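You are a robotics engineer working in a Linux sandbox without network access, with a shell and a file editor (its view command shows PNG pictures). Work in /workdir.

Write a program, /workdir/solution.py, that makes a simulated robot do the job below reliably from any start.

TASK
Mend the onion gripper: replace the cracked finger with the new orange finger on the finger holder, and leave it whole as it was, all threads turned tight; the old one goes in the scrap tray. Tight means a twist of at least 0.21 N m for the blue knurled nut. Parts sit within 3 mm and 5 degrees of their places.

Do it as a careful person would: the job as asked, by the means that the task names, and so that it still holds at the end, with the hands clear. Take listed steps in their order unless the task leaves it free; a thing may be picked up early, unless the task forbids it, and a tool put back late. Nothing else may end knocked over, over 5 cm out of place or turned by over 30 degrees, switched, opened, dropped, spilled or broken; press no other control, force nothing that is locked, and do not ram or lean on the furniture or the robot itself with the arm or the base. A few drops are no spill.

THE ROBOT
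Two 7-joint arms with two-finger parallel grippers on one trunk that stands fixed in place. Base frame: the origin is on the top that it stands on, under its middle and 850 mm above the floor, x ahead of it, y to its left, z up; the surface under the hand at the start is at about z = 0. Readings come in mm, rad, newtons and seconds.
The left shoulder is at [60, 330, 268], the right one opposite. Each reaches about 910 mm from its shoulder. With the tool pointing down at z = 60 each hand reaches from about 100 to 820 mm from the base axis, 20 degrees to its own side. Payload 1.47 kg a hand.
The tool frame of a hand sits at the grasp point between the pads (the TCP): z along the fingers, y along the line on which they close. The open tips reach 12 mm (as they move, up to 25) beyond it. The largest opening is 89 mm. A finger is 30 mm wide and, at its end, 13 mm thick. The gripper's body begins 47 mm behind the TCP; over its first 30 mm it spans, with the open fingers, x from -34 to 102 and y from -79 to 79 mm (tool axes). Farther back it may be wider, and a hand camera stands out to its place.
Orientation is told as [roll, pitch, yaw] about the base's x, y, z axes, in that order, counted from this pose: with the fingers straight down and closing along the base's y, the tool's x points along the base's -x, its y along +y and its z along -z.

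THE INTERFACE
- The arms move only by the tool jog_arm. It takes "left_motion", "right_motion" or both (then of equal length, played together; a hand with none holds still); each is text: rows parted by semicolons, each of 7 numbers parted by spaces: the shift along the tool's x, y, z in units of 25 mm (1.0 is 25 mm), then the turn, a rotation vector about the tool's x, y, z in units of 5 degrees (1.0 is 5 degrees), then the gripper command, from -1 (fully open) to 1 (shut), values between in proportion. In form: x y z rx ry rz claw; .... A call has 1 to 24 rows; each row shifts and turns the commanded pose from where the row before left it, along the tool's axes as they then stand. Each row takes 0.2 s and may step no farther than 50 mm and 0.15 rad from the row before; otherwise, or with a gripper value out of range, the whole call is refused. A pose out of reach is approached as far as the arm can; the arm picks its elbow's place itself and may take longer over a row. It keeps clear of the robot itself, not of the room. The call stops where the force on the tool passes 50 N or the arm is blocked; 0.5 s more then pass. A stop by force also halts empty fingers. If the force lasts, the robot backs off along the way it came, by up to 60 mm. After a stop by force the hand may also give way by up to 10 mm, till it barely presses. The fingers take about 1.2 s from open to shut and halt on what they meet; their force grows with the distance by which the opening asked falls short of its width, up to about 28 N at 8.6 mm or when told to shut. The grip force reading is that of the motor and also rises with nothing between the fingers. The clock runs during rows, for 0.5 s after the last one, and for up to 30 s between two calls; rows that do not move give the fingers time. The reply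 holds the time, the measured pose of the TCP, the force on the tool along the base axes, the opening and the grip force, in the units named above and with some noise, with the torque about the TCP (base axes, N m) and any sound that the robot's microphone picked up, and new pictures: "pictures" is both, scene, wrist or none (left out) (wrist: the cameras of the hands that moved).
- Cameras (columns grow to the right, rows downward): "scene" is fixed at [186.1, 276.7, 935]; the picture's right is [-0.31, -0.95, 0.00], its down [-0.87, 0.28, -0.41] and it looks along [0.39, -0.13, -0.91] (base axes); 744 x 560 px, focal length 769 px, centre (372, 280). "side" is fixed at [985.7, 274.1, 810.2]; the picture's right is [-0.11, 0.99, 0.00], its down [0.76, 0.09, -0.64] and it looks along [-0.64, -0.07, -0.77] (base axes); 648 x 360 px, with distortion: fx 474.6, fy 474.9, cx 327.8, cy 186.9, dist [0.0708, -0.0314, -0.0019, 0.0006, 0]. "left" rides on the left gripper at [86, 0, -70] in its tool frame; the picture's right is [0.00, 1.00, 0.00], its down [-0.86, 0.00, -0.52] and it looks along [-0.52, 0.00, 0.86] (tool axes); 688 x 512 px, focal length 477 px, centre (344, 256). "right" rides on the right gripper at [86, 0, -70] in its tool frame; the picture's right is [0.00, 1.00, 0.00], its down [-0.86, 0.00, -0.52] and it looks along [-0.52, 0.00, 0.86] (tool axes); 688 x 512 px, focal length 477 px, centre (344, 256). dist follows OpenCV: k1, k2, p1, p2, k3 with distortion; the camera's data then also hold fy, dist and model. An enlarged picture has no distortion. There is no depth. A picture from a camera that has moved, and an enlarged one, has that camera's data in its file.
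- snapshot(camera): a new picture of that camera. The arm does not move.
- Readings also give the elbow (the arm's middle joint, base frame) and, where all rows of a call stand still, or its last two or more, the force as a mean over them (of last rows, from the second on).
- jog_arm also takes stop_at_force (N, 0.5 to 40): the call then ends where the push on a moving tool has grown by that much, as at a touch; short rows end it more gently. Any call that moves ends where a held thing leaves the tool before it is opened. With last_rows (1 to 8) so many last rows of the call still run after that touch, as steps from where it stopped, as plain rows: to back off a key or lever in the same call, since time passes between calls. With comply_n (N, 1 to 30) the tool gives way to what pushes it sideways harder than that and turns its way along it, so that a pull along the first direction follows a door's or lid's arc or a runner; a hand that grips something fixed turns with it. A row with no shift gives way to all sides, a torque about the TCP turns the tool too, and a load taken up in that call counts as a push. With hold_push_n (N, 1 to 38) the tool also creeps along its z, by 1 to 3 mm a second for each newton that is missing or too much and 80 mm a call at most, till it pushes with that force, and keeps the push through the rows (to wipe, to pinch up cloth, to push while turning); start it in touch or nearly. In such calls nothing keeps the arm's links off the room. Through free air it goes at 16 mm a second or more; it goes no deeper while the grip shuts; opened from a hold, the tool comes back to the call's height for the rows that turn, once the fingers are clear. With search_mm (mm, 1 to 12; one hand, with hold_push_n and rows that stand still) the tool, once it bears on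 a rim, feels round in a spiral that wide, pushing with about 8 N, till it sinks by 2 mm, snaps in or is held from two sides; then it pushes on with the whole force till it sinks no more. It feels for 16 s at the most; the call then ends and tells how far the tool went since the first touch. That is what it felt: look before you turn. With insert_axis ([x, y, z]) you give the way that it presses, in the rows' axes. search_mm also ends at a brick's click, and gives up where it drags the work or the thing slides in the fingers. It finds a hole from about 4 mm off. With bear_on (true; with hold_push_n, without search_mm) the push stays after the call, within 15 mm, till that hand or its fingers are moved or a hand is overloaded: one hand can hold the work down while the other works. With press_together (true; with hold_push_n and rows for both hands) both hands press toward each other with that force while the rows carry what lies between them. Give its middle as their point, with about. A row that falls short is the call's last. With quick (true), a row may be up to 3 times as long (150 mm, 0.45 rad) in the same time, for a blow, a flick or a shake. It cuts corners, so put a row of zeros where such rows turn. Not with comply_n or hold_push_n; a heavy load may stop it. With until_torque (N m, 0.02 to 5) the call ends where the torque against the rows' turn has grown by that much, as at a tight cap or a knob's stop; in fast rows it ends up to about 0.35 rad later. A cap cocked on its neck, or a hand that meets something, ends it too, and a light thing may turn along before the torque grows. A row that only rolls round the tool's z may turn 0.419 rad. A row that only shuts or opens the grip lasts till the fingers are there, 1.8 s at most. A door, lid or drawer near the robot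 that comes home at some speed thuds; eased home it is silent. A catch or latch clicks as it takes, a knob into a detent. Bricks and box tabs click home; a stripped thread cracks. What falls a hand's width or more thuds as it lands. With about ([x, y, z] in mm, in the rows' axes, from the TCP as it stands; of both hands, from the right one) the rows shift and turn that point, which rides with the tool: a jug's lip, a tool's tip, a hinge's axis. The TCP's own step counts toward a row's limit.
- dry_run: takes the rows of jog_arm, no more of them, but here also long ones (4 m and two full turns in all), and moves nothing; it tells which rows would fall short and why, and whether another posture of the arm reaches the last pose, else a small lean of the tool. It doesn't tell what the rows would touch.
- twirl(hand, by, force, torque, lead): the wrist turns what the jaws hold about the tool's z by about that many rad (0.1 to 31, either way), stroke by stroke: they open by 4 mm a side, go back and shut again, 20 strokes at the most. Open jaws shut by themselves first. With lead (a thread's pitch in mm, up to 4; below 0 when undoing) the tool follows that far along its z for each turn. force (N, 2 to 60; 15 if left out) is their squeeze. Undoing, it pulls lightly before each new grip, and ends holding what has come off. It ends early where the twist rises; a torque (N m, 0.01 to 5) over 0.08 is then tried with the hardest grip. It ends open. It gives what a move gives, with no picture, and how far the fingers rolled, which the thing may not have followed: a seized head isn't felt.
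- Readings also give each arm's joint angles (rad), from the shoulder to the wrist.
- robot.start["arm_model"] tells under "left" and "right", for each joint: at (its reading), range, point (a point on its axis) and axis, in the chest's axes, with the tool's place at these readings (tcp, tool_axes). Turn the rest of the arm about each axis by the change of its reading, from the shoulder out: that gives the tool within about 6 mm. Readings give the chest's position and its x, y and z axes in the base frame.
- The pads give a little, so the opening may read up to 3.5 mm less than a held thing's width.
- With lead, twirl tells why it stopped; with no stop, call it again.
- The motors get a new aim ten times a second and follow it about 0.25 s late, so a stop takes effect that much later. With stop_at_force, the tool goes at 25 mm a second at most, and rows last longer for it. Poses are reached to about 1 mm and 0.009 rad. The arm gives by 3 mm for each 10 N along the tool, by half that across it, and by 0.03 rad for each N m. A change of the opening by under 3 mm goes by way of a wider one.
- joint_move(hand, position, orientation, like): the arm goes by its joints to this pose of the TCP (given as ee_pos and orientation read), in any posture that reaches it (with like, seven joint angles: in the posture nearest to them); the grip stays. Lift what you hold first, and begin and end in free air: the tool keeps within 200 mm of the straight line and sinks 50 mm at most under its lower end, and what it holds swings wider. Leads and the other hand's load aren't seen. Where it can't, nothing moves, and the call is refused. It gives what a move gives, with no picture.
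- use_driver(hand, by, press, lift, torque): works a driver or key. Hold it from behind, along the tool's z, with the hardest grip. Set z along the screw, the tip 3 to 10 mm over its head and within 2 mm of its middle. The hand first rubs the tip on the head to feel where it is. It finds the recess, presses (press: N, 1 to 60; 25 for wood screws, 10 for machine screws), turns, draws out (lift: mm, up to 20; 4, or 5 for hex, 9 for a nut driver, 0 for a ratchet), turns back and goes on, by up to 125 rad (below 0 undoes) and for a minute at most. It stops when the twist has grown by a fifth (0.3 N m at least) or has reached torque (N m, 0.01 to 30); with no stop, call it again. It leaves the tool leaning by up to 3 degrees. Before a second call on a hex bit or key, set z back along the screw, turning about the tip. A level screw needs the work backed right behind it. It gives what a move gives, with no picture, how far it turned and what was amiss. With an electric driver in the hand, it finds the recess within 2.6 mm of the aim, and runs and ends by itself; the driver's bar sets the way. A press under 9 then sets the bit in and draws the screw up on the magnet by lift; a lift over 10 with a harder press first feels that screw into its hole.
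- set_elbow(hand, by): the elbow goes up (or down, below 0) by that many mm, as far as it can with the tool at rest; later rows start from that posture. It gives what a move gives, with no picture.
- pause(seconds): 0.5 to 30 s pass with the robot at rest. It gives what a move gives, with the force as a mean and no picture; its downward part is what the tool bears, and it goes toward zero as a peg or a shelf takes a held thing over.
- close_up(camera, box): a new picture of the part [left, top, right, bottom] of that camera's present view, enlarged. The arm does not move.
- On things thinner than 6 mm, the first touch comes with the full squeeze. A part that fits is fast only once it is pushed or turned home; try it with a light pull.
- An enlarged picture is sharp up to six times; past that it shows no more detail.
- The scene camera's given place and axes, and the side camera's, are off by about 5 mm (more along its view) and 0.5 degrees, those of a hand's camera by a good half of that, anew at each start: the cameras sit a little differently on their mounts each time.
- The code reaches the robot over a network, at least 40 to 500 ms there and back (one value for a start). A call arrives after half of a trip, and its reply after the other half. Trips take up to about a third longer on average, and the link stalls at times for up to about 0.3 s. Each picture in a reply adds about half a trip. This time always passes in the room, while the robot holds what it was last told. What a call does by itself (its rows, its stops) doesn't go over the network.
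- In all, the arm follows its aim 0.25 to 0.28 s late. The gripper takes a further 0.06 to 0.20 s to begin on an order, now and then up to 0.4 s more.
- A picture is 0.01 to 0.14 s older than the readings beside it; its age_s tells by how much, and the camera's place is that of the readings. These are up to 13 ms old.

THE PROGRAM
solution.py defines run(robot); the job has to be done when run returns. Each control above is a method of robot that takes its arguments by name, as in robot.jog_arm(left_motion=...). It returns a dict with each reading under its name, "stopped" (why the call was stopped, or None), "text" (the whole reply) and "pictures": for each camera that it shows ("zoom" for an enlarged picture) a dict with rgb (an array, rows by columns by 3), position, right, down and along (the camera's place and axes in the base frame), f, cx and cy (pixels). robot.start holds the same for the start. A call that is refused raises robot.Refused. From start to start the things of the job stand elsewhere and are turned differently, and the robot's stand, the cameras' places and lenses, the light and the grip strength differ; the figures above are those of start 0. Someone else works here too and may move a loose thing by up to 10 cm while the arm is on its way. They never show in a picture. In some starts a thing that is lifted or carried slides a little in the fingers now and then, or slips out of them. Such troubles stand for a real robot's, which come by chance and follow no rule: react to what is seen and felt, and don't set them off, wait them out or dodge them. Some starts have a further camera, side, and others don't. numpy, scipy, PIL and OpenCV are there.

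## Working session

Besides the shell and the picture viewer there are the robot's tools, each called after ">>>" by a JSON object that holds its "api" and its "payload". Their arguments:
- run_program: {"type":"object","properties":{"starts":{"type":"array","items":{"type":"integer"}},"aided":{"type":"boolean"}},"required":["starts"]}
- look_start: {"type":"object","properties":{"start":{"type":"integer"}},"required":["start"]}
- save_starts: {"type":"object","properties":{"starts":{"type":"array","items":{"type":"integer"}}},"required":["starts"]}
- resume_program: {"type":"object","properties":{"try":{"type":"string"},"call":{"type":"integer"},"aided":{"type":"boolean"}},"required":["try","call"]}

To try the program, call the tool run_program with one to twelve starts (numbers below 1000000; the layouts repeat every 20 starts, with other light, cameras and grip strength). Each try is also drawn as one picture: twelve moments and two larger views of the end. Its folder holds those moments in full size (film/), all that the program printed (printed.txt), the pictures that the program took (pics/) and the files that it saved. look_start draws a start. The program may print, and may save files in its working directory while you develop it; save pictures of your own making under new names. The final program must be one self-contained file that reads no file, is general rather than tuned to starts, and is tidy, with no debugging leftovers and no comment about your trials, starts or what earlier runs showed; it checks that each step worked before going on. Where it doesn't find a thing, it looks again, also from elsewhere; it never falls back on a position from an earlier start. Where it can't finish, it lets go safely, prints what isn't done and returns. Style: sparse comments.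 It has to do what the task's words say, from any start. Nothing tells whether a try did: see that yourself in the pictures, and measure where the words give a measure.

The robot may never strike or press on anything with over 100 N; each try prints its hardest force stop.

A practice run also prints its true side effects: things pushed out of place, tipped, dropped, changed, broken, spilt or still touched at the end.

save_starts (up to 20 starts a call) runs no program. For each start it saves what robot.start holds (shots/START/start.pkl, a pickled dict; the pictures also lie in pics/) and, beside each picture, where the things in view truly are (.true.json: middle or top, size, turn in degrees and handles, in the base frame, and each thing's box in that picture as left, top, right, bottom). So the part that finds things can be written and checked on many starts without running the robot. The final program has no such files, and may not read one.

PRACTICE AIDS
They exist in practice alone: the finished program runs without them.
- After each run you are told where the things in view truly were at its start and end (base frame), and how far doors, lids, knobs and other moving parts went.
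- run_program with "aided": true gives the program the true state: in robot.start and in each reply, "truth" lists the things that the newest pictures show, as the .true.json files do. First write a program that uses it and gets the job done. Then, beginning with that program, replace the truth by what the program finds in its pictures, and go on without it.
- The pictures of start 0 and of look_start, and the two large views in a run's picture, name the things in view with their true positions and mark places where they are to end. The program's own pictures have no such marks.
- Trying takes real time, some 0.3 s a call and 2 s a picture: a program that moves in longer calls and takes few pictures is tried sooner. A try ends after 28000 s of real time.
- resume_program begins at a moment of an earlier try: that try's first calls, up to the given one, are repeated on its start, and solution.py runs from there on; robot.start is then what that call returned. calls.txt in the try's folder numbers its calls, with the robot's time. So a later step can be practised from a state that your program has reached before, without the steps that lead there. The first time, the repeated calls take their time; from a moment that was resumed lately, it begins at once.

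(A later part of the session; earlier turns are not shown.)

```bash
cd /workdir && ls && cat build.sh && cat src/z_debug.py | head -80 && ls runs | tail -20
```

```text
build.sh
dev.py
lg.sh
lib0.py
mk.sh
mont.py
pics
runs
shots
solution.py
src
start0
t1.py
t10.py
t11.py
t12.py
t12b.py
t13.py
t14.py
t15.py
t2.py
t3.py
t4.py
t5.py
t6.py
t7.py
t8.py
t9.py
tmp
tools_truth.py
#!/bin/bash
cd /workdir
if [ "$1" = final ]; then cat src/[a-y]_*.py > solution.py; else cat src/[a-z]_*.py > solution.py; fi
python3 -c "import ast;ast.parse(open('solution.py').read())" && wc -l solution.py


# ================================================================ development only
import builtins, pickle, time, traceback
_log = open("log.txt", "w")
np.set_printoptions(precision=1, suppress=True, linewidth=220)
_S = {"job": None, "truth": [], "t": 0, "n": 0, "shots": [], "depth": 0}
def log(*a): builtins.print("%6.1f #%d" % (_S["t"], _S["n"]), " " * _S["depth"], *a, file=_log, flush=True)
def ps(p): return "none" if p is None else "[%.1f %.1f %.1f y%.0f l%.1f]" % (*p[:3, 3], heading(p[:, 0]), lean(p))
_NAMES = {"onion gripper": "onion gripper", "finger holder": "finger holder", "scrap tray": "scrap tray", "nut": "blue knurled nut", "cover": "round cover", "cracked finger": "cracked finger", "new finger": "orange finger"}
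_CEN = {"onion gripper": (-17.5, 0, 76.5), "finger holder": (0, 0, 47), "scrap tray": (0, 0, 13), "nut": (0, 0, 8), "cover": (0, 0, 8.5), "cracked finger": (0, 0, -32), "new finger": (0, 0, -32)}
def vs(thing):
    if thing.seat is None: return thing.name + " unknown"
    c = apply(thing.pose, _CEN[thing.name]); t = [x for x in _S["truth"] if x["name"] == _NAMES[thing.name] and "centre" in x]
    if not t: return "%s %s" % (thing.name, ps(thing.pose))
    t = min(t, key=lambda x: np.linalg.norm(c - x["centre"]))
    return "%s %s err %s true yaw %s tilt %s" % (thing.name, ps(thing.pose), c - t["centre"], t["yaw"], t.get("tilt"))
DROP = 0.0
TWIST = False
_rng = np.random.default_rng()
def _maybe_drop(r, name, kw):
    j = _S["job"]
    if name == "jog_arm" and j and j.arm.parts and "left_motion" in kw and _S.get("fuse") is not None and "hold_push_n" not in kw:
        rows = [x.split() for x in kw["left_motion"].split(";")]
        for k, row in enumerate(rows):
            _S["fuse"] -= np.linalg.norm(np.array(row[:3], float)) * 25
            if _S["fuse"] < 0 and k + 3 < len(rows):
                _S["fuse"] = None; rows = rows[:k + 3]
                for x in rows[k:]: x[6] = "%.3f" % max(-1, 1 - 2 * (j.arm.held_width + 10) / OPEN)
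                r.jog_arm(**{**kw, "left_motion": "; ".join(" ".join(x) for x in rows)}); _S["n"] += 1
                out = r.jog_arm(left_motion="0 0 0 0 0 0 1"); log("FORCED DROP of", j.held.name)
                return {**out, "stopped": "the held thing left the tool"}
    return getattr(r, name)(**kw)
_carry = Job.carry
def _carry_with_fuse(self, part, *a):
    _S["fuse"] = _rng.uniform(15, 230) if _rng.random() < DROP else None
    return _carry(self, part, *a)
Job.carry = _carry_with_fuse
class Spy:
    def __init__(s, r): s.r, s.start, s.Refused, s.seen = r, r.start, r.Refused, r.start
    def __getattr__(s, name):
        def call(**kw):
            out = _maybe_drop(s.r, name, kw); _S["n"] += 1; _S["t"] = out.get("t", _S["t"])
            if "left_ee_pos" in out: s.seen = out
            if out.get("pictures") and _S["job"]:
                _S["truth"] = out.get("truth") or []
                j = _S["job"]
                for cam, p in out["pictures"].items():
                    if cam in ("left", "right"):
                        p = dict(p); p["rgb"] = cv2.imencode(".png", np.asarray(p["rgb"], np.uint8))[1]
                        _S["shots"].append(dict(n=_S["n"], cam=cam, pic=p, truth=_S["truth"], pos=s.seen[cam + "_ee_pos"], ori=s.seen[cam + "_orientation"], width=s.seen[cam + "_width"], mount=j.arm.mount.copy(), held=[(q.name, q.seat) for q in j.arm.parts]))
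            if name == "dry_run":
                if "fall short" in out["text"]: log("dry:", out["text"][:150])
            elif name != "snapshot":
                extra = [l.replace("the commanded pose", "cp")[:120] for l in out["text"].split("\n") if not l.startswith(("left_", "right_", "t:", "chest", "left joints", "right joints"))]
                h = "right" if "right_motion" in kw and "left_motion" not in kw else "left"
                opts = {k: v for k, v in kw.items() if "motion" not in k}
                log("  .", name[:5], h[0], opts or "", out[h + "_ee_pos"], np.round(np.degrees(out[h + "_orientation"]), 1), "F", out[h + "_force"], "Tz", out[h + "_ft_torque"][2], "w", out[h + "_width"], "j6", round(out[h + "_joint angles"][5], 1), "j7", out[h + "_joint angles"][6], "el", round(out[h + "_elbow"][2]), extra or "")
            return out
        return call
def _wrap(name, after=None):
    f = getattr(Job, name)
    def g(self, *a, **k):
        if not after: log(">", name, *[x.name for x in a if isinstance(x, Thing)])
        _S["depth"] += not after
        if after: _S["share"] = 0
        try: r = f(self, *a, **k)
        finally: _S["depth"] -= not after
        if after: log(name, "share %.2f" % _S.get("share", 0), after(self, r, *a))
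        return r
    setattr(Job, name, g)
_fit = fit
def fit(*a, **k):
    r = _fit(*a, **k); _S["share"] = max(_S.get("share", 0), r[1]); return r
for _n in dir(Job):
    if _n in "drag_out search locate calibrate survey pick set_aside fit_in unscrew screw_on tighten scrap find_cracked carry find line_up give_up".split(): _wrap(_n)
_wrap("refit", lambda s, r, t, *a: "%s %s" % (r, vs(t)))
_wrap("measure", lambda s, r, t, *a: "%s %s" % (r, vs(t)))
_wrap("spot", lambda s, r, t, *a: "%s %s" % (r, vs(t)))
_wrap("check_hold", lambda s, r, *a: "held %s %s" % (ps(pose((0, 0, 0), TOOL_DOWN) @ s.arm.parts[0].seat), vs(s.arm.parts[0])))
038_start303
038_start304
038_start305
038_start306
038_start307
038_start308
038_start309
039_start0
039_start12
039_start17
039_start2
039_start3
039_start4
039_start6
039_start9
040_start10
040_start12
040_start18
040_start3
040_start8
```

```bash
cd /workdir && cat lg.sh && cat mk.sh && wc -l runs/040_start10/log.txt && ./lg.sh 040_start10 0 80 200 | grep -v " \. \|dry:" | head -150
```

```text
#!/bin/bash
# lg.sh run from to [all]
sed -e 's/\["stopped in row \([0-9]*\) (left hand): the force on the tool changed by as much as was asked.*/TOUCH\1/' -e "s/{'stop_at_force': \([0-9.]*\)}/f\1/" -e 's/  */ /g' -e 's/\. jog_a l/./' /workdir/runs/$1/log.txt | awk -v a=$2 -v b=$3 '{n=substr($2,2)+0} n>=a&&n<=b' | cut -c1-${4:-190}
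#!/bin/bash
cd /workdir; ./build.sh >/dev/null; echo "CASE = $1" >> solution.py; cat tmp/resume_test.py >> solution.py
271 runs/040_start10/log.txt
 4.2 #1 > survey
 4.2 #1 spot share 0.79 True onion gripper [594.8 368.0 0.0 y85 l0.0]
 4.2 #1 > calibrate
 14.5 #3 spot share 0.93 True onion gripper [594.3 370.9 0.0 y85 l0.0] err [-2.1 0.5 -0.5] true yaw 175.0 tilt 0
 31.5 #11 calibrate share 0.93 onion gripper [596.7 370.6 0.0 y85 l0.0] err [ 0.2 0.2 -0.5] true yaw 175.0 tilt 0 mount [0.9 2.5 2.4 0.5 0.4 0.1]
 41.0 #14 spot share 1.00 True finger holder [465.6 260.6 0.0 y97 l0.0] err [ 0.6 -1.4 0. ] true yaw 100.0 tilt 0
 41.0 #14 spot share 0.84 True scrap tray [539.1 31.5 0.0 y127 l0.0]
 52.2 #18 refit share 0.78 True finger holder [465.7 262.5 0.0 y100 l0.0] err [ 0.7 0.5 -0. ] true yaw 100.0 tilt 0
 52.2 #18 refit share 0.77 True scrap tray [539.6 32.0 0.0 y127 l0.0] err [ 1.6 -2. 0. ] true yaw 128.0 tilt 0
 52.2 #18 > carry nut
 52.2 #18 > unscrew
 54.6 #19 > locate onion gripper
 57.2 #21 refit share 0.75 True onion gripper [596.6 370.3 0.0 y85 l0.0] err [ 0. -0.1 -0.5] true yaw 175.0 tilt 0
 59.8 #24 refit share 0.77 True onion gripper [596.8 370.1 0.0 y85 l0.0] err [ 0.3 -0.3 -0.5] true yaw 175.0 tilt 0
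 64.5 #28 refit share 0.81 True onion gripper [596.5 370.2 0.0 y85 l0.0] err [ 0. -0.2 -0.5] true yaw 175.0 tilt 0
 79.2 #38 refit share 0.75 True onion gripper [596.9 370.0 0.0 y85 l0.0] err [ 0.5 -0.4 -0.5] true yaw 175.0 tilt 0
 93.6 #47 refit share 0.79 True onion gripper [596.6 370.0 0.0 y85 l0.0] err [ 0.2 -0.4 -0.5] true yaw 175.0 tilt 0
 108.8 #56 refit share 0.76 True onion gripper [597.0 370.0 0.0 y85 l0.0] err [ 0.6 -0.4 -0.5] true yaw 175.0 tilt 0
 122.2 #65 refit share 0.77 True onion gripper [596.9 369.8 0.0 y85 l0.0] err [ 0.5 -0.7 -0.5] true yaw 175.0 tilt 0
 136.1 #74 refit share 0.77 True onion gripper [597.1 370.5 0.0 y85 l0.0] err [ 0.6 0. -0.5] true yaw 175.0 tilt 0
```

```bash
cd /workdir && cat tmp/resume_test.py; ./lg.sh 040_start10 80 400 220 | grep -v "dry:" | head -120
```

```text
def _release(j, rng, mode):
    arm, part, obstacles = j.arm, j.held, j.obstacles()
    for _ in range(6000):
        p = j.stand.pose[:3, 3] + np.r_[rng.uniform(-170, 170, 2), 0]
        if mode == "cover":
            p = j.spots[rng.integers(len(j.spots))]
            if not 700 < np.linalg.norm((p - arm.shoulder)[:2]) < 745: continue
        d = min(s.distance(p[None] + UP)[0] for s in obstacles)
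        near = np.argmin(np.linalg.norm(j.spots - p, axis=1))
        rim = j.margins[near] - 0.3 * np.linalg.norm(j.spots[near] - p)
        lo, hi, edge = {"nut": (-8, 22, 60), "cover": (50, 999, 40)}.get(mode, (15, 50, 75))
        if not lo < d < hi or rim < edge: continue
        for h in (18, 40, 60, 90) if mode in ("nut", "finger") else (2,):
            for yaw in rng.permutation(12) * 30:
                tilt = {"cover": 22}.get(mode, 0)
                if mode == "edge": tilt = np.clip(min(j.slant + 87, j.slant - 87, key=abs), -47, 55)
                tool = j.standing(yaw, tilt, p + h * UP)
                pts = apply(tool @ part.seat, skin(part.solids))
                if min(s.distance(pts).min() for s in obstacles) > 3 and j.has_room(tool, arm.held_width + 14, obstacles, 4):
                    j.approach(tool); part.put(part.fallen); arm.grip(arm.held_width + 14); arm.rise(25); arm.grip(60)
                    return
    raise Trouble("no release place")

def _run(robot):
    j = Job(robot); rng = np.random.default_rng(); j.begin()
    mode = CASE[int(round(j.stand.pose[0, 3] / 10 + j.holder.pose[1, 3] / 10)) % len(CASE)]
    builtins.print("mode", mode)
    part = {"nut": j.nut, "cover": j.cover}.get(mode, j.new)
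    j.new.homes = [(SPARE_SEAT, j.holder)]
    if mode == "cover": j.carry(j.nut, j.set_aside, j.aside)
    if mode == "edge": j.new.grips = [Grip(19.7, 8, 6, (0, 180), (0,))]
    drags = []; d0 = Job.drag_out
    def spy_drag(self, q): r = d0(self, q); drags.append(r); return r
    Job.drag_out = spy_drag
    for k in range(3):
        n0 = _S["n"]
        try:
            state = []
            def deliver():
                state.append(1); j.new.grips = FINGER_GRIPS; _release(j, rng, mode)
            j.carry(part, deliver, lambda q: bool(state))
            builtins.print(k, "calls", _S["n"] - n0, "drags", drags, "-> released", vs(part)[:100]); drags.clear()
            if k < 2:
                r = j.drag_out(part); aim = part.pose[:2, 3].copy(); j.find(part); builtins.print("  forced drag", r, "aim", aim, "->", vs(part)[:100]); drags.clear()
        except Trouble as e:
            builtins.print(k, "FAILED", e, "drags", drags, vs(part)[:100]); _S["failed"] = True
            return
 145.2 #80 . [597.1, 368.9, 173.5] [ -0.1 -0.3 -54.5] F [-1.4, -3.8, 0.4] Tz 0.0 w 29.0 j6 1.0 j7 2.281 el 530 
 146.5 #81 . [597.4, 371.1, 173.5] [ -0.1 -0.3 -54.5] F [0.5, -0.1, 0.2] Tz 0.0 w 41.4 j6 1.0 j7 2.279 el 530 
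 150.0 #82 . [597.6, 370.4, 173.0] [ 0. -0.1 19.8] F [-0.4, 0.2, -0.1] Tz 0.0 w 41.4 j6 1.3 j7 -2.293 el 451 
 150.0 #83 refit share 0.79 True onion gripper [596.8 370.1 0.0 y85 l0.0] err [ 0.3 -0.4 -0.5] true yaw 175.0 tilt 0
 151.3 #84 . f4.0 [597.1, 369.2, 171.9] [ 0. -0.1 19.8] F [0.5, 0.6, 0.1] Tz 0.0 w 41.4 j6 1.3 j7 -2.29 el 449 
 152.1 #85 . f4.0 [597.1, 370.1, 173.0] [ 0. -0.1 19.8] F [0.3, 0.1, -0.4] Tz -0.02 w 41.4 j6 1.3 j7 -2.292 el 451 
 153.4 #86 . [597.0, 370.3, 173.0] [ 0.1 -0.1 19.9] F [-0.7, 0.8, 0.4] Tz -0.01 w 30.0 j6 1.3 j7 -2.292 el 451 
 156.6 #87 . [596.7, 369.5, 173.7] [ -0.1 0. -54. ] F [-3.4, -0.8, 0.5] Tz -0.01 w 30.0 j6 1.0 j7 2.285 el 531 
 157.9 #88 . f4 [596.7, 369.5, 173.7] [ -0.1 0. -53.8] F [-1.2, -1.4, -0.5] Tz 0.04 w 30.0 j6 1.0 j7 2.285 el 531 TOUCH3
 158.8 #89 . [596.7, 369.5, 173.7] [ -0.1 0. -53.8] F [-1.0, -1.7, -0.3] Tz -0.01 w 30.0 j6 1.0 j7 2.285 el 531 
 160.1 #90 . [597.3, 371.0, 174.2] [ -0.1 0. -53.8] F [0.6, -0.2, 0.1] Tz 0.03 w 41.6 j6 1.0 j7 2.283 el 531 
 163.3 #91 . [597.3, 371.2, 174.4] [-0.2 -0.3 20. ] F [-0.4, 0.7, -0.4] Tz -0.02 w 41.6 j6 1.3 j7 -2.306 el 457 
 163.3 #92 refit share 0.79 True onion gripper [596.8 370.0 0.0 y85 l0.0] err [ 0.4 -0.5 -0.5] true yaw 175.0 tilt 0
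 164.6 #93 . f4.0 [597.7, 369.9, 172.7] [-0.1 -0.2 20.3] F [0.9, -1.2, 0.5] Tz 0.0 w 41.6 j6 1.3 j7 -2.297 el 457 
 165.5 #94 . f4.0 [596.7, 369.8, 174.1] [-0.1 -0.2 20.3] F [-0.2, 0.2, -0.1] Tz 0.04 w 41.6 j6 1.3 j7 -2.299 el 459 
 166.7 #95 . [596.5, 370.1, 174.0] [ 0. -0.2 20.3] F [-1.1, 0.8, 0.5] Tz 0.0 w 29.4 j6 1.3 j7 -2.299 el 459 
 169.9 #96 . [596.4, 369.3, 175.4] [ 0. -0.2 -53.1] F [0.0, 0.5, 0.7] Tz 0.02 w 29.4 j6 1.0 j7 2.285 el 532 
 171.8 #97 . f4 [596.9, 369.6, 183.1] [ 0. -0.3 -53.3] F [-0.4, 0.7, 0.2] Tz 0.01 w 29.4 j6 1.1 j7 2.278 el 533 
 177.7 #99 . [550.7, 332.4, 199.2] [ -0.2 0. 133. ] F [0.3, -0.3, 1.3] Tz 0.0 w 29.4 j6 1.1 j7 -0.639 el 547 
 180.9 #100 . [522.8, 310.2, 198.4] [ 0. 0.1 29.7] F [0.3, -0.2, -0.2] Tz -0.03 w 29.4 j6 1.1 j7 -2.183 el 530 
 186.3 #101 . f4.0 [523.3, 311.0, 83.8] [ 0. 0.1 29.8] F [0.0, 0.1, -0.7] Tz 0.01 w 29.4 j6 0.9 j7 -2.065 el 506 
 187.6 #102 . [523.2, 311.1, 83.8] [ 0. 0.1 29.8] F [0.1, -1.2, 0.9] Tz -0.02 w 43.1 j6 0.9 j7 -2.065 el 505 
 189.4 #103 . f12.0 [522.8, 310.8, 108.7] [ 0. 0. 29.8] F [-0.8, -0.3, 0.3] Tz -0.05 w 43.1 j6 0.9 j7 -2.1 el 514 
 190.7 #104 . [522.8, 310.8, 108.6] [ 0. 0.1 29.8] F [0.0, -0.2, -0.6] Tz 0.01 w 59.9 j6 0.9 j7 -2.1 el 514 
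 190.7 #104 > find nut
 192.6 #105 . [501.3, 277.5, 197.9] [-0.1 -0.3 52.7] F [0.3, -0.3, 0.4] Tz 0.02 w 59.9 j6 1.1 j7 -1.792 el 545 
 198.3 #107 . [504.3, 326.8, 198.0] [ 0.1 -0.1 -127.7] F [0.0, 1.5, -0.1] Tz 0.01 w 59.9 j6 1.0 j7 1.002 el 563 
 200.8 #108 . [504.8, 347.8, 198.2] [ 0. -0.2 -57.7] F [-0.1, 0.1, 0.9] Tz 0.0 w 59.9 j6 1.0 j7 2.166 el 562 
 200.8 #109 measure share 0.60 True nut [499.7 312.5 14.4 y87 l90.0] err [-0.3 0. -0.6] true yaw 85.0 tilt 90
 200.8 #109 > drag_out nut
 206.3 #112 . [504.9, 347.5, 198.3] [ 0.1 -0.2 -57.9] F [-0.2, -0.1, 0.1] Tz 0.0 w 0.2 j6 1.0 j7 2.164 el 562 
 208.5 #113 . [510.1, 309.0, 210.7] [ 26.3 -23.9 -98.9] F [1.1, -0.2, 0.4] Tz -0.02 w 0.2 j6 0.5 j7 1.557 el 511 
 210.1 #114 . set_e l {'hand': 'left', 'by': 300} [509.9, 309.4, 210.4] [ 26.3 -24. -98.8] F [-1.0, -0.4, 0.2] Tz 0.01 w 0.2 j6 0.6 j7 1.004 el 558 ['left hand out of reach, approached as far as the arm can: row 1']
 215.5 #115 . f4.0 [509.2, 309.8, 94.2] [ 26.2 -24. -98.8] F [0.0, -0.2, 0.7] Tz 0.01 w 0.2 j6 0.6 j7 0.326 el 558 
 217.0 #116 . f4.0 [508.1, 310.0, 74.1] [ 26.2 -24. -98.8] F [-0.1, 0.2, -0.7] Tz -0.01 w 0.2 j6 0.6 j7 0.227 el 553 
 220.3 #117 . f2 [509.3, 310.1, 57.6] [ 26.2 -24. -98.8] F [0.0, -0.3, 0.5] Tz 0.02 w 0.2 j6 0.6 j7 0.157 el 542 TOUCH13
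 224.2 #118 . {'hold_push_n': 3} [470.5, 353.0, 46.1] [ 26.3 -24. -98.8] F [0.1, -0.5, -0.3] Tz -0.01 w 0.2 j6 0.7 j7 0.028 el 548 
 225.8 #119 . f12.0 [470.6, 352.9, 71.2] [ 26.2 -23.9 -98.8] F [-0.5, -0.1, -1.1] Tz 0.01 w 0.2 j6 0.6 j7 0.155 el 556 
 227.4 #120 . [470.6, 352.8, 71.1] [ 26.2 -23.9 -98.8] F [-0.7, 0.7, 0.5] Tz 0.03 w 59.5 j6 0.6 j7 0.154 el 556 
 227.4 #120 > find nut
 229.9 #121 . [459.2, 400.1, 213.6] [ 0.2 0.3 -79.9] F [0.3, -0.1, 0.3] Tz 0.01 w 59.5 j6 1.1 j7 1.724 el 560 
 233.4 #123 . [502.6, 362.8, 200.4] [ -0.2 -0.2 -175.8] F [0.8, -0.7, 0.2] Tz -0.02 w 59.5 j6 1.0 j7 0.072 el 564 
 233.4 #124 measure share 0.00 False nut [455.5 361.4 14.4 y87 l90.0] err [-20.5 46.9 6.4] true yaw 130.0 tilt 180
 233.4 #124 > search nut
 238.0 #125 . [464.4, 450.3, 349.8] [ 0. 0. -78.2] F [0.0, 0.4, 0.5] Tz 0.0 w 59.5 j6 1.5 j7 1.653 el 559 
 245.2 #127 . [485.5, 357.9, 198.6] [ -0.2 0. -86.6] F [-0.4, 0.2, 0.3] Tz -0.01 w 59.5 j6 1.0 j7 1.665 el 561 
 248.8 #129 . [524.4, 314.0, 199.9] [ 0. 0. 177.9] F [0.1, 1.2, -0.7] Tz 0.0 w 59.5 j6 1.0 j7 -0.019 el 558 
 248.8 #130 measure share 0.99 True nut [484.8 313.9 15.5 y87 l180.0] err [ 0.8 -0.1 -0.5] true yaw 130.0 tilt 180
 248.8 #130 spot share 0.99 True nut [484.8 313.9 15.5 y87 l180.0] err [ 0.8 -0.1 -0.5] true yaw 130.0 tilt 180
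 248.8 #130 > carry nut
 248.8 #130 > pick nut
 253.3 #132 . [524.4, 314.0, 199.8] [ 0. 0. 178.] F [-0.8, -0.3, -0.1] Tz -0.02 w 43.6 j6 1.0 j7 -0.016 el 558 
 256.3 #133 . [458.5, 365.1, 202.4] [ -0.5 54.8 116.1] F [0.0, -0.1, 0.9] Tz 0.0 w 43.6 j6 0.8 j7 -1.211 el 375 
 258.4 #134 . set_e l {'hand': 'left', 'by': 300} [458.3, 365.4, 202.3] [ -0.1 54.9 116.4] F [0.1, 0.0, -0.9] Tz -0.03 w 43.6 j6 1.1 j7 -2.168 el 560 ['left hand out of reach, approached as far as the arm can: row 1']
 263.8 #135 . f4.0 [459.5, 366.0, 81.8] [ -0.1 54.9 116.4] F [0.1, 0.5, 0.7] Tz 0.05 w 43.6 j6 1.3 j7 -2.658 el 527 
 265.5 #136 . f4.0 [460.3, 365.3, 56.8] [ -0.1 54.9 116.4] F [0.6, 0.1, 0.3] Tz 0.02 w 43.6 j6 1.4 j7 -2.724 el 513 
 265.5 #137 refit share 1.00 True nut [484.5 314.4 15.5 y87 l180.0] err [ 0.5 0.4 -0.5] true yaw 130.0 tilt 180
 268.0 #138 . f4.0 [469.1, 343.5, 40.1] [ -0.1 54.9 116.4] F [0.5, 1.0, -0.5] Tz 0.02 w 43.6 j6 1.4 j7 -2.738 el 503 
 269.5 #139 . f4.0 [475.3, 334.2, 31.2] [ -0.1 54.9 116.4] F [-0.3, 0.0, 0.3] Tz -0.02 w 43.6 j6 1.4 j7 -2.744 el 499 
 270.5 #140 . f4.0 [476.7, 328.5, 27.7] [ -0.1 54.9 116.4] F [-0.1, -0.7, 0.2] Tz 0.0 w 43.6 j6 1.4 j7 -2.745 el 499 
 271.9 #141 . [476.9, 328.8, 27.8] [ -0.1 54.9 116.3] F [0.0, -0.3, -0.3] Tz 0.02 w 29.3 j6 1.4 j7 -2.745 el 499 
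 275.2 #142 . f12 [458.7, 365.4, 61.0] [ -0.1 54.9 116.3] F [0.2, 0.5, 0.5] Tz 0.01 w 29.3 j6 1.4 j7 -2.714 el 514 
 275.2 #142 > set_aside
 275.2 #143 check_hold share 0.88 held [0.7 -0.8 -20.6 y-45 l125.1] nut [466.8 351.1 48.6 y87 l180.0] err [ 0.8 0.1 -0.4] true yaw 130.0 tilt 180
 282.2 #145 . [503.8, 292.4, 205.3] [ 0.1 21.9 75.2] F [0.1, 0.3, 0.0] Tz 0.0 w 29.3 j6 1.2 j7 -2.131 el 557 
 286.1 #146 . [583.1, 159.2, 203.0] [ 0.2 -36.2 1.8] F [0.7, -0.5, 0.3] Tz 0.03 w 29.3 j6 0.3 j7 -2.142 el 563 
 287.0 #147 . set_e l {'hand': 'left', 'by': 300} [583.6, 158.9, 203.3] [ 0.1 -36.2 1.9] F [0.0, 0.5, -1.1] Tz -0.01 w 29.3 j6 0.3 j7 -2.143 el 556 ['left hand out of reach, approached as far as the arm can: row 1']
 287.0 #148 check_hold share 0.80 held [0.7 0.0 -19.4 y-45 l125.1] nut [595.6 159.3 188.1 y-90 l88.9] err [-0.4 -0.4 0.2] true yaw 97.0 tilt 89
 292.8 #149 . f4.0 [583.3, 159.7, 85.0] [ 0.1 -36.2 1.9] F [-0.1, -0.3, 0.0] Tz 0.03 w 29.3 j6 -0.1 j7 -2.04 el 517 
 295.3 #150 . f4.0 [583.3, 159.5, 41.6] [ 0.1 -36.2 1.9] F [1.2, 0.8, 0.1] Tz -0.03 w 29.3 j6 -0.3 j7 -1.988 el 486 
 297.7 #151 . f2.5 [582.8, 160.5, 30.4] [ 0.1 -36.2 1.9] F [0.0, -0.4, 0.4] Tz 0.0 w 29.3 j6 -0.3 j7 -1.976 el 479 TOUCH9
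 299.2 #152 . [583.8, 160.6, 30.5] [ 0.1 -36.2 1.9] F [0.0, 0.2, -0.3] Tz -0.03 w 43.2 j6 -0.3 j7 -1.974 el 478 
 301.0 #153 . f12.0 [582.6, 160.9, 56.1] [ 0.1 -36.2 1.9] F [0.1, -0.4, -0.4] Tz 0.0 w 43.2 j6 -0.2 j7 -1.99 el 495 
 301.0 #153 > find nut
 302.9 #154 . [581.0, 158.7, 273.5] [ 0. -36.2 1.9] F [1.3, 0.1, 1.0] Tz 0.02 w 43.2 j6 0.5 j7 -2.189 el 564 
 306.2 #155 . joint l {'hand': 'left', 'position': [583.9376553929952, 160.06720800238193, 274.5788013682195], 'orientation': [0, 0, np.float64(2.8279597987790313)], 'like': [0, 0, 0, 1.6, 0, 1.5, 0]} [583.8, 159.9, 274.
 310.8 #156 . [563.6, 152.3, 200.5] [ 0.2 0. 10.3] F [-0.8, -0.9, 0.0] Tz 0.02 w 43.2 j6 1.1 j7 -2.546 el 542 
 314.3 #158 . [611.7, 122.2, 200.4] [ 0.2 0. 99.5] F [0.0, -0.8, -0.1] Tz -0.02 w 43.2 j6 1.2 j7 -0.997 el 512 
 314.3 #159 measure share 1.00 True nut [596.2 161.9 14.4 y-89 l90.0] err [ 1.2 0. -0.6] true yaw 92.0 tilt 90
 314.3 #159 > pick nut
 318.3 #161 . [611.6, 122.2, 200.5] [ 0.1 0. 99.3] F [0.7, 0.0, -0.1] Tz 0.0 w 37.0 j6 1.2 j7 -1.0 el 512 
 321.7 #162 . [605.5, 162.0, 200.4] [0.3 0.1 0.6] F [0.9, 0.3, 0.5] Tz 0.0 w 37.0 j6 1.1 j7 -2.716 el 523 
 327.1 #163 . f4.0 [606.3, 162.1, 85.4] [0.3 0.2 0.6] F [0.0, -0.3, 0.5] Tz 0.03 w 37.0 j6 0.9 j7 -2.676 el 496 
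 328.0 #164 . f4.0 [606.1, 162.3, 80.0] [0.3 0.2 0.6] F [0.0, -0.3, 0.3] Tz 0.03 w 37.0 j6 0.9 j7 -2.674 el 494 
 328.0 #165 refit share 1.00 True nut [596.5 161.4 14.4 y-88 l90.0] err [ 1.5 -0.3 -0.6] true yaw 92.0 tilt 90
 330.5 #166 . f4.0 [604.6, 162.7, 49.8] [0.3 0.2 2.2] F [0.8, 0.9, 0.3] Tz -0.01 w 37.0 j6 0.8 j7 -2.632 el 486 
 332.0 #167 . f4.0 [606.9, 161.8, 34.8] [0.3 0.2 2.1] F [0.1, 0.0, -1.1] Tz -0.02 w 37.0 j6 0.8 j7 -2.625 el 474 
 333.0 #168 . f4.0 [607.0, 161.7, 29.6] [0.2 0.2 2.1] F [-0.3, -0.2, 0.0] Tz 0.01 w 37.0 j6 0.8 j7 -2.621 el 476 
 334.5 #169 . [607.0, 161.8, 29.6] [0.2 0.2 2.1] F [-0.9, 0.1, -0.8] Tz -0.01 w 28.7 j6 0.8 j7 -2.621 el 476 
 337.5 #170 . f12 [607.9, 161.6, 84.8] [0.2 0.1 2.1] F [-0.6, 0.4, -0.3] Tz 0.0 w 28.7 j6 0.9 j7 -2.648 el 495 
 337.5 #170 > set_aside
 337.5 #171 check_hold share 0.93 held [-10.4 -0.2 -15.3 y-91 l89.8] nut [597.5 161.0 69.5 y-88 l89.9] err [ 1.5 -0.7 -0.5] true yaw 92.0 tilt 90
 344.3 #173 . [603.9, 188.2, 205.7] [ 0.1 -30.8 80.7] F [0.0, 0.8, -0.4] Tz 0.0 w 28.7 j6 1.4 j7 -1.059 el 510 
 345.3 #174 . [603.4, 192.3, 207.0] [ -0.1 -36.2 95.1] F [-0.6, -1.2, 0.4] Tz 0.01 w 28.7 j6 1.6 j7 -0.881 el 483 
 346.2 #175 . set_e l {'hand': 'left', 'by': 300} [603.0, 192.6, 206.6] [ 0. -36.3 95.2] F [0.2, 0.2, 0.5] Tz 0.0 w 28.7 j6 1.6 j7 -0.881 el 483 ['left hand out of reach, approached as far as the arm can: row 1']
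 346.2 #176 check_hold share 0.79 held [-10.4 -0.5 -16.1 y-91 l89.8] nut [603.4 193.8 187.4 y-41 l53.4] err [0.9 1.2 0.2] true yaw -109.0 tilt 54
 352.1 #177 . f4.0 [603.4, 192.5, 86.5] [ 0. -36.3 95.2] F [0.3, -0.1, 0.1] Tz -0.02 w 28.7 j6 1.4 j7 -0.756 el 454 
 354.5 #178 . f4.0 [603.9, 193.5, 42.4] [ 0. -36.3 95.2] F [0.4, -0.3, -0.9] Tz -0.01 w 28.7 j6 1.3 j7 -0.716 el 436 
 357.4 #179 . f2.5 [602.6, 193.0, 29.0] [ 0. -36.3 95.2] F [0.4, -0.2, 0.2] Tz -0.01 w 28.7 j6 1.3 j7 -0.703 el 432 TOUCH11
 358.7 #180 . [602.6, 193.0, 28.9] [ 0. -36.3 95.2] F [-0.2, -0.7, 0.0] Tz -0.02 w 42.5 j6 1.3 j7 -0.703 el 432 
 360.6 #181 . f12.0 [603.9, 192.4, 53.5] [ 0. -36.3 95.2] F [0.8, 0.4, -0.2] Tz -0.01 w 42.5 j6 1.3 j7 -0.726 el 438 
 360.6 #181 > find nut
 363.2 #182 . [613.8, 163.0, 205.3] [ -0.1 -0.3 103.3] F [-0.1, -0.4, 0.5] Tz 0.03 w 42.5 j6 1.2 j7 -0.983 el 520 
 366.7 #184 . [563.5, 190.2, 199.6] [ 0.1 0. 14.4] F [-0.3, 0.4, -0.1] Tz -0.04 w 42.5 j6 1.1 j7 -2.548 el 542 
 366.7 #185 measure share 0.51 False nut [603.0 194.2 9.8 y-41 l53.4] err [-0.5 14.6 6.6] true yaw -100.0 tilt 0
 366.7 #185 > search nut
 374.3 #186 . [613.9, 262.1, 310.9] [ -0.2 0. -162.7] F [0.0, 0.1, -0.1] Tz -0.01 w 42.5 j6 1.4 j7 0.436 el 537 
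 376.6 #187 . [630.7, 286.6, 348.1] [ 0. 0. -99.3] F [0.2, -0.4, 0.2] Tz 0.02 w 42.5 j6 1.6 j7 1.468 el 523 
 382.7 #189 . [614.7, 224.3, 198.1] [ -0.2 0.1 -100.9] F [0.4, -0.2, 0.5] Tz -0.04 w 42.5 j6 1.1 j7 1.56 el 527 
 386.3 #191 . [643.5, 176.7, 198.3] [ -0.3 0. 165. ] F [-0.8, -0.7, 1.1] Tz 0.07 w 42.5 j6 1.2 j7 0.061 el 502 
 386.3 #192 measure share 1.00 True nut [603.7 185.7 0.0 y-41 l0.0] err [ 0.7 -0.3 0. ] true yaw -100.0 tilt 0
 386.3 #192 spot share 1.00 True nut [603.7 185.7 0.0 y-41 l0.0] err [ 0.7 -0.3 0. ] true yaw -100.0 tilt 0
 386.3 #192 > pick nut
 390.5 #194 . [643.2, 175.9, 198.4] [ -0.3 0. 165.1] F [0.6, -0.1, 0.5] Tz -0.01 w 42.5 j6 1.2 j7 0.065 el 503 
 392.1 #195 . [603.3, 186.0, 198.9] [ -0.1 0. 138.6] F [0.1, 0.6, -0.4] Tz -0.01 w 42.5 j6 1.1 j7 -0.394 el 528 
 397.5 #196 . f4.0 [603.3, 186.9, 81.4] [ -0.1 -0.1 138.7] F [0.3, 0.2, 0.6] Tz 0.01 w 42.5 j6 0.8 j7 -0.358 el 501 
 398.4 #197 . f4.0 [603.6, 186.4, 76.5] [ -0.1 0. 138.7] F [0.3, -0.7, 0.4] Tz -0.03 w 42.5 j6 0.8 j7 -0.354 el 498 
 398.4 #198 refit share 1.00 True nut [603.3 186.3 0.0 y-41 l0.0] err [0.3 0.3 0. ] true yaw -100.0 tilt 0
 401.0 #199 . f4.0 [603.1, 187.0, 46.2] [ -0.1 0. 138.7] F [-1.5, -0.3, 0.8] Tz 0.0 w 42.5 j6 0.8 j7 -0.344 el 489 
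 402.4 #200 . f4.0 [603.1, 187.2, 32.1] [ -0.1 0. 138.7] F [0.1, -0.4, 0.3] Tz 0.01 w 42.5 j6 0.7 j7 -0.339 el 486 
```

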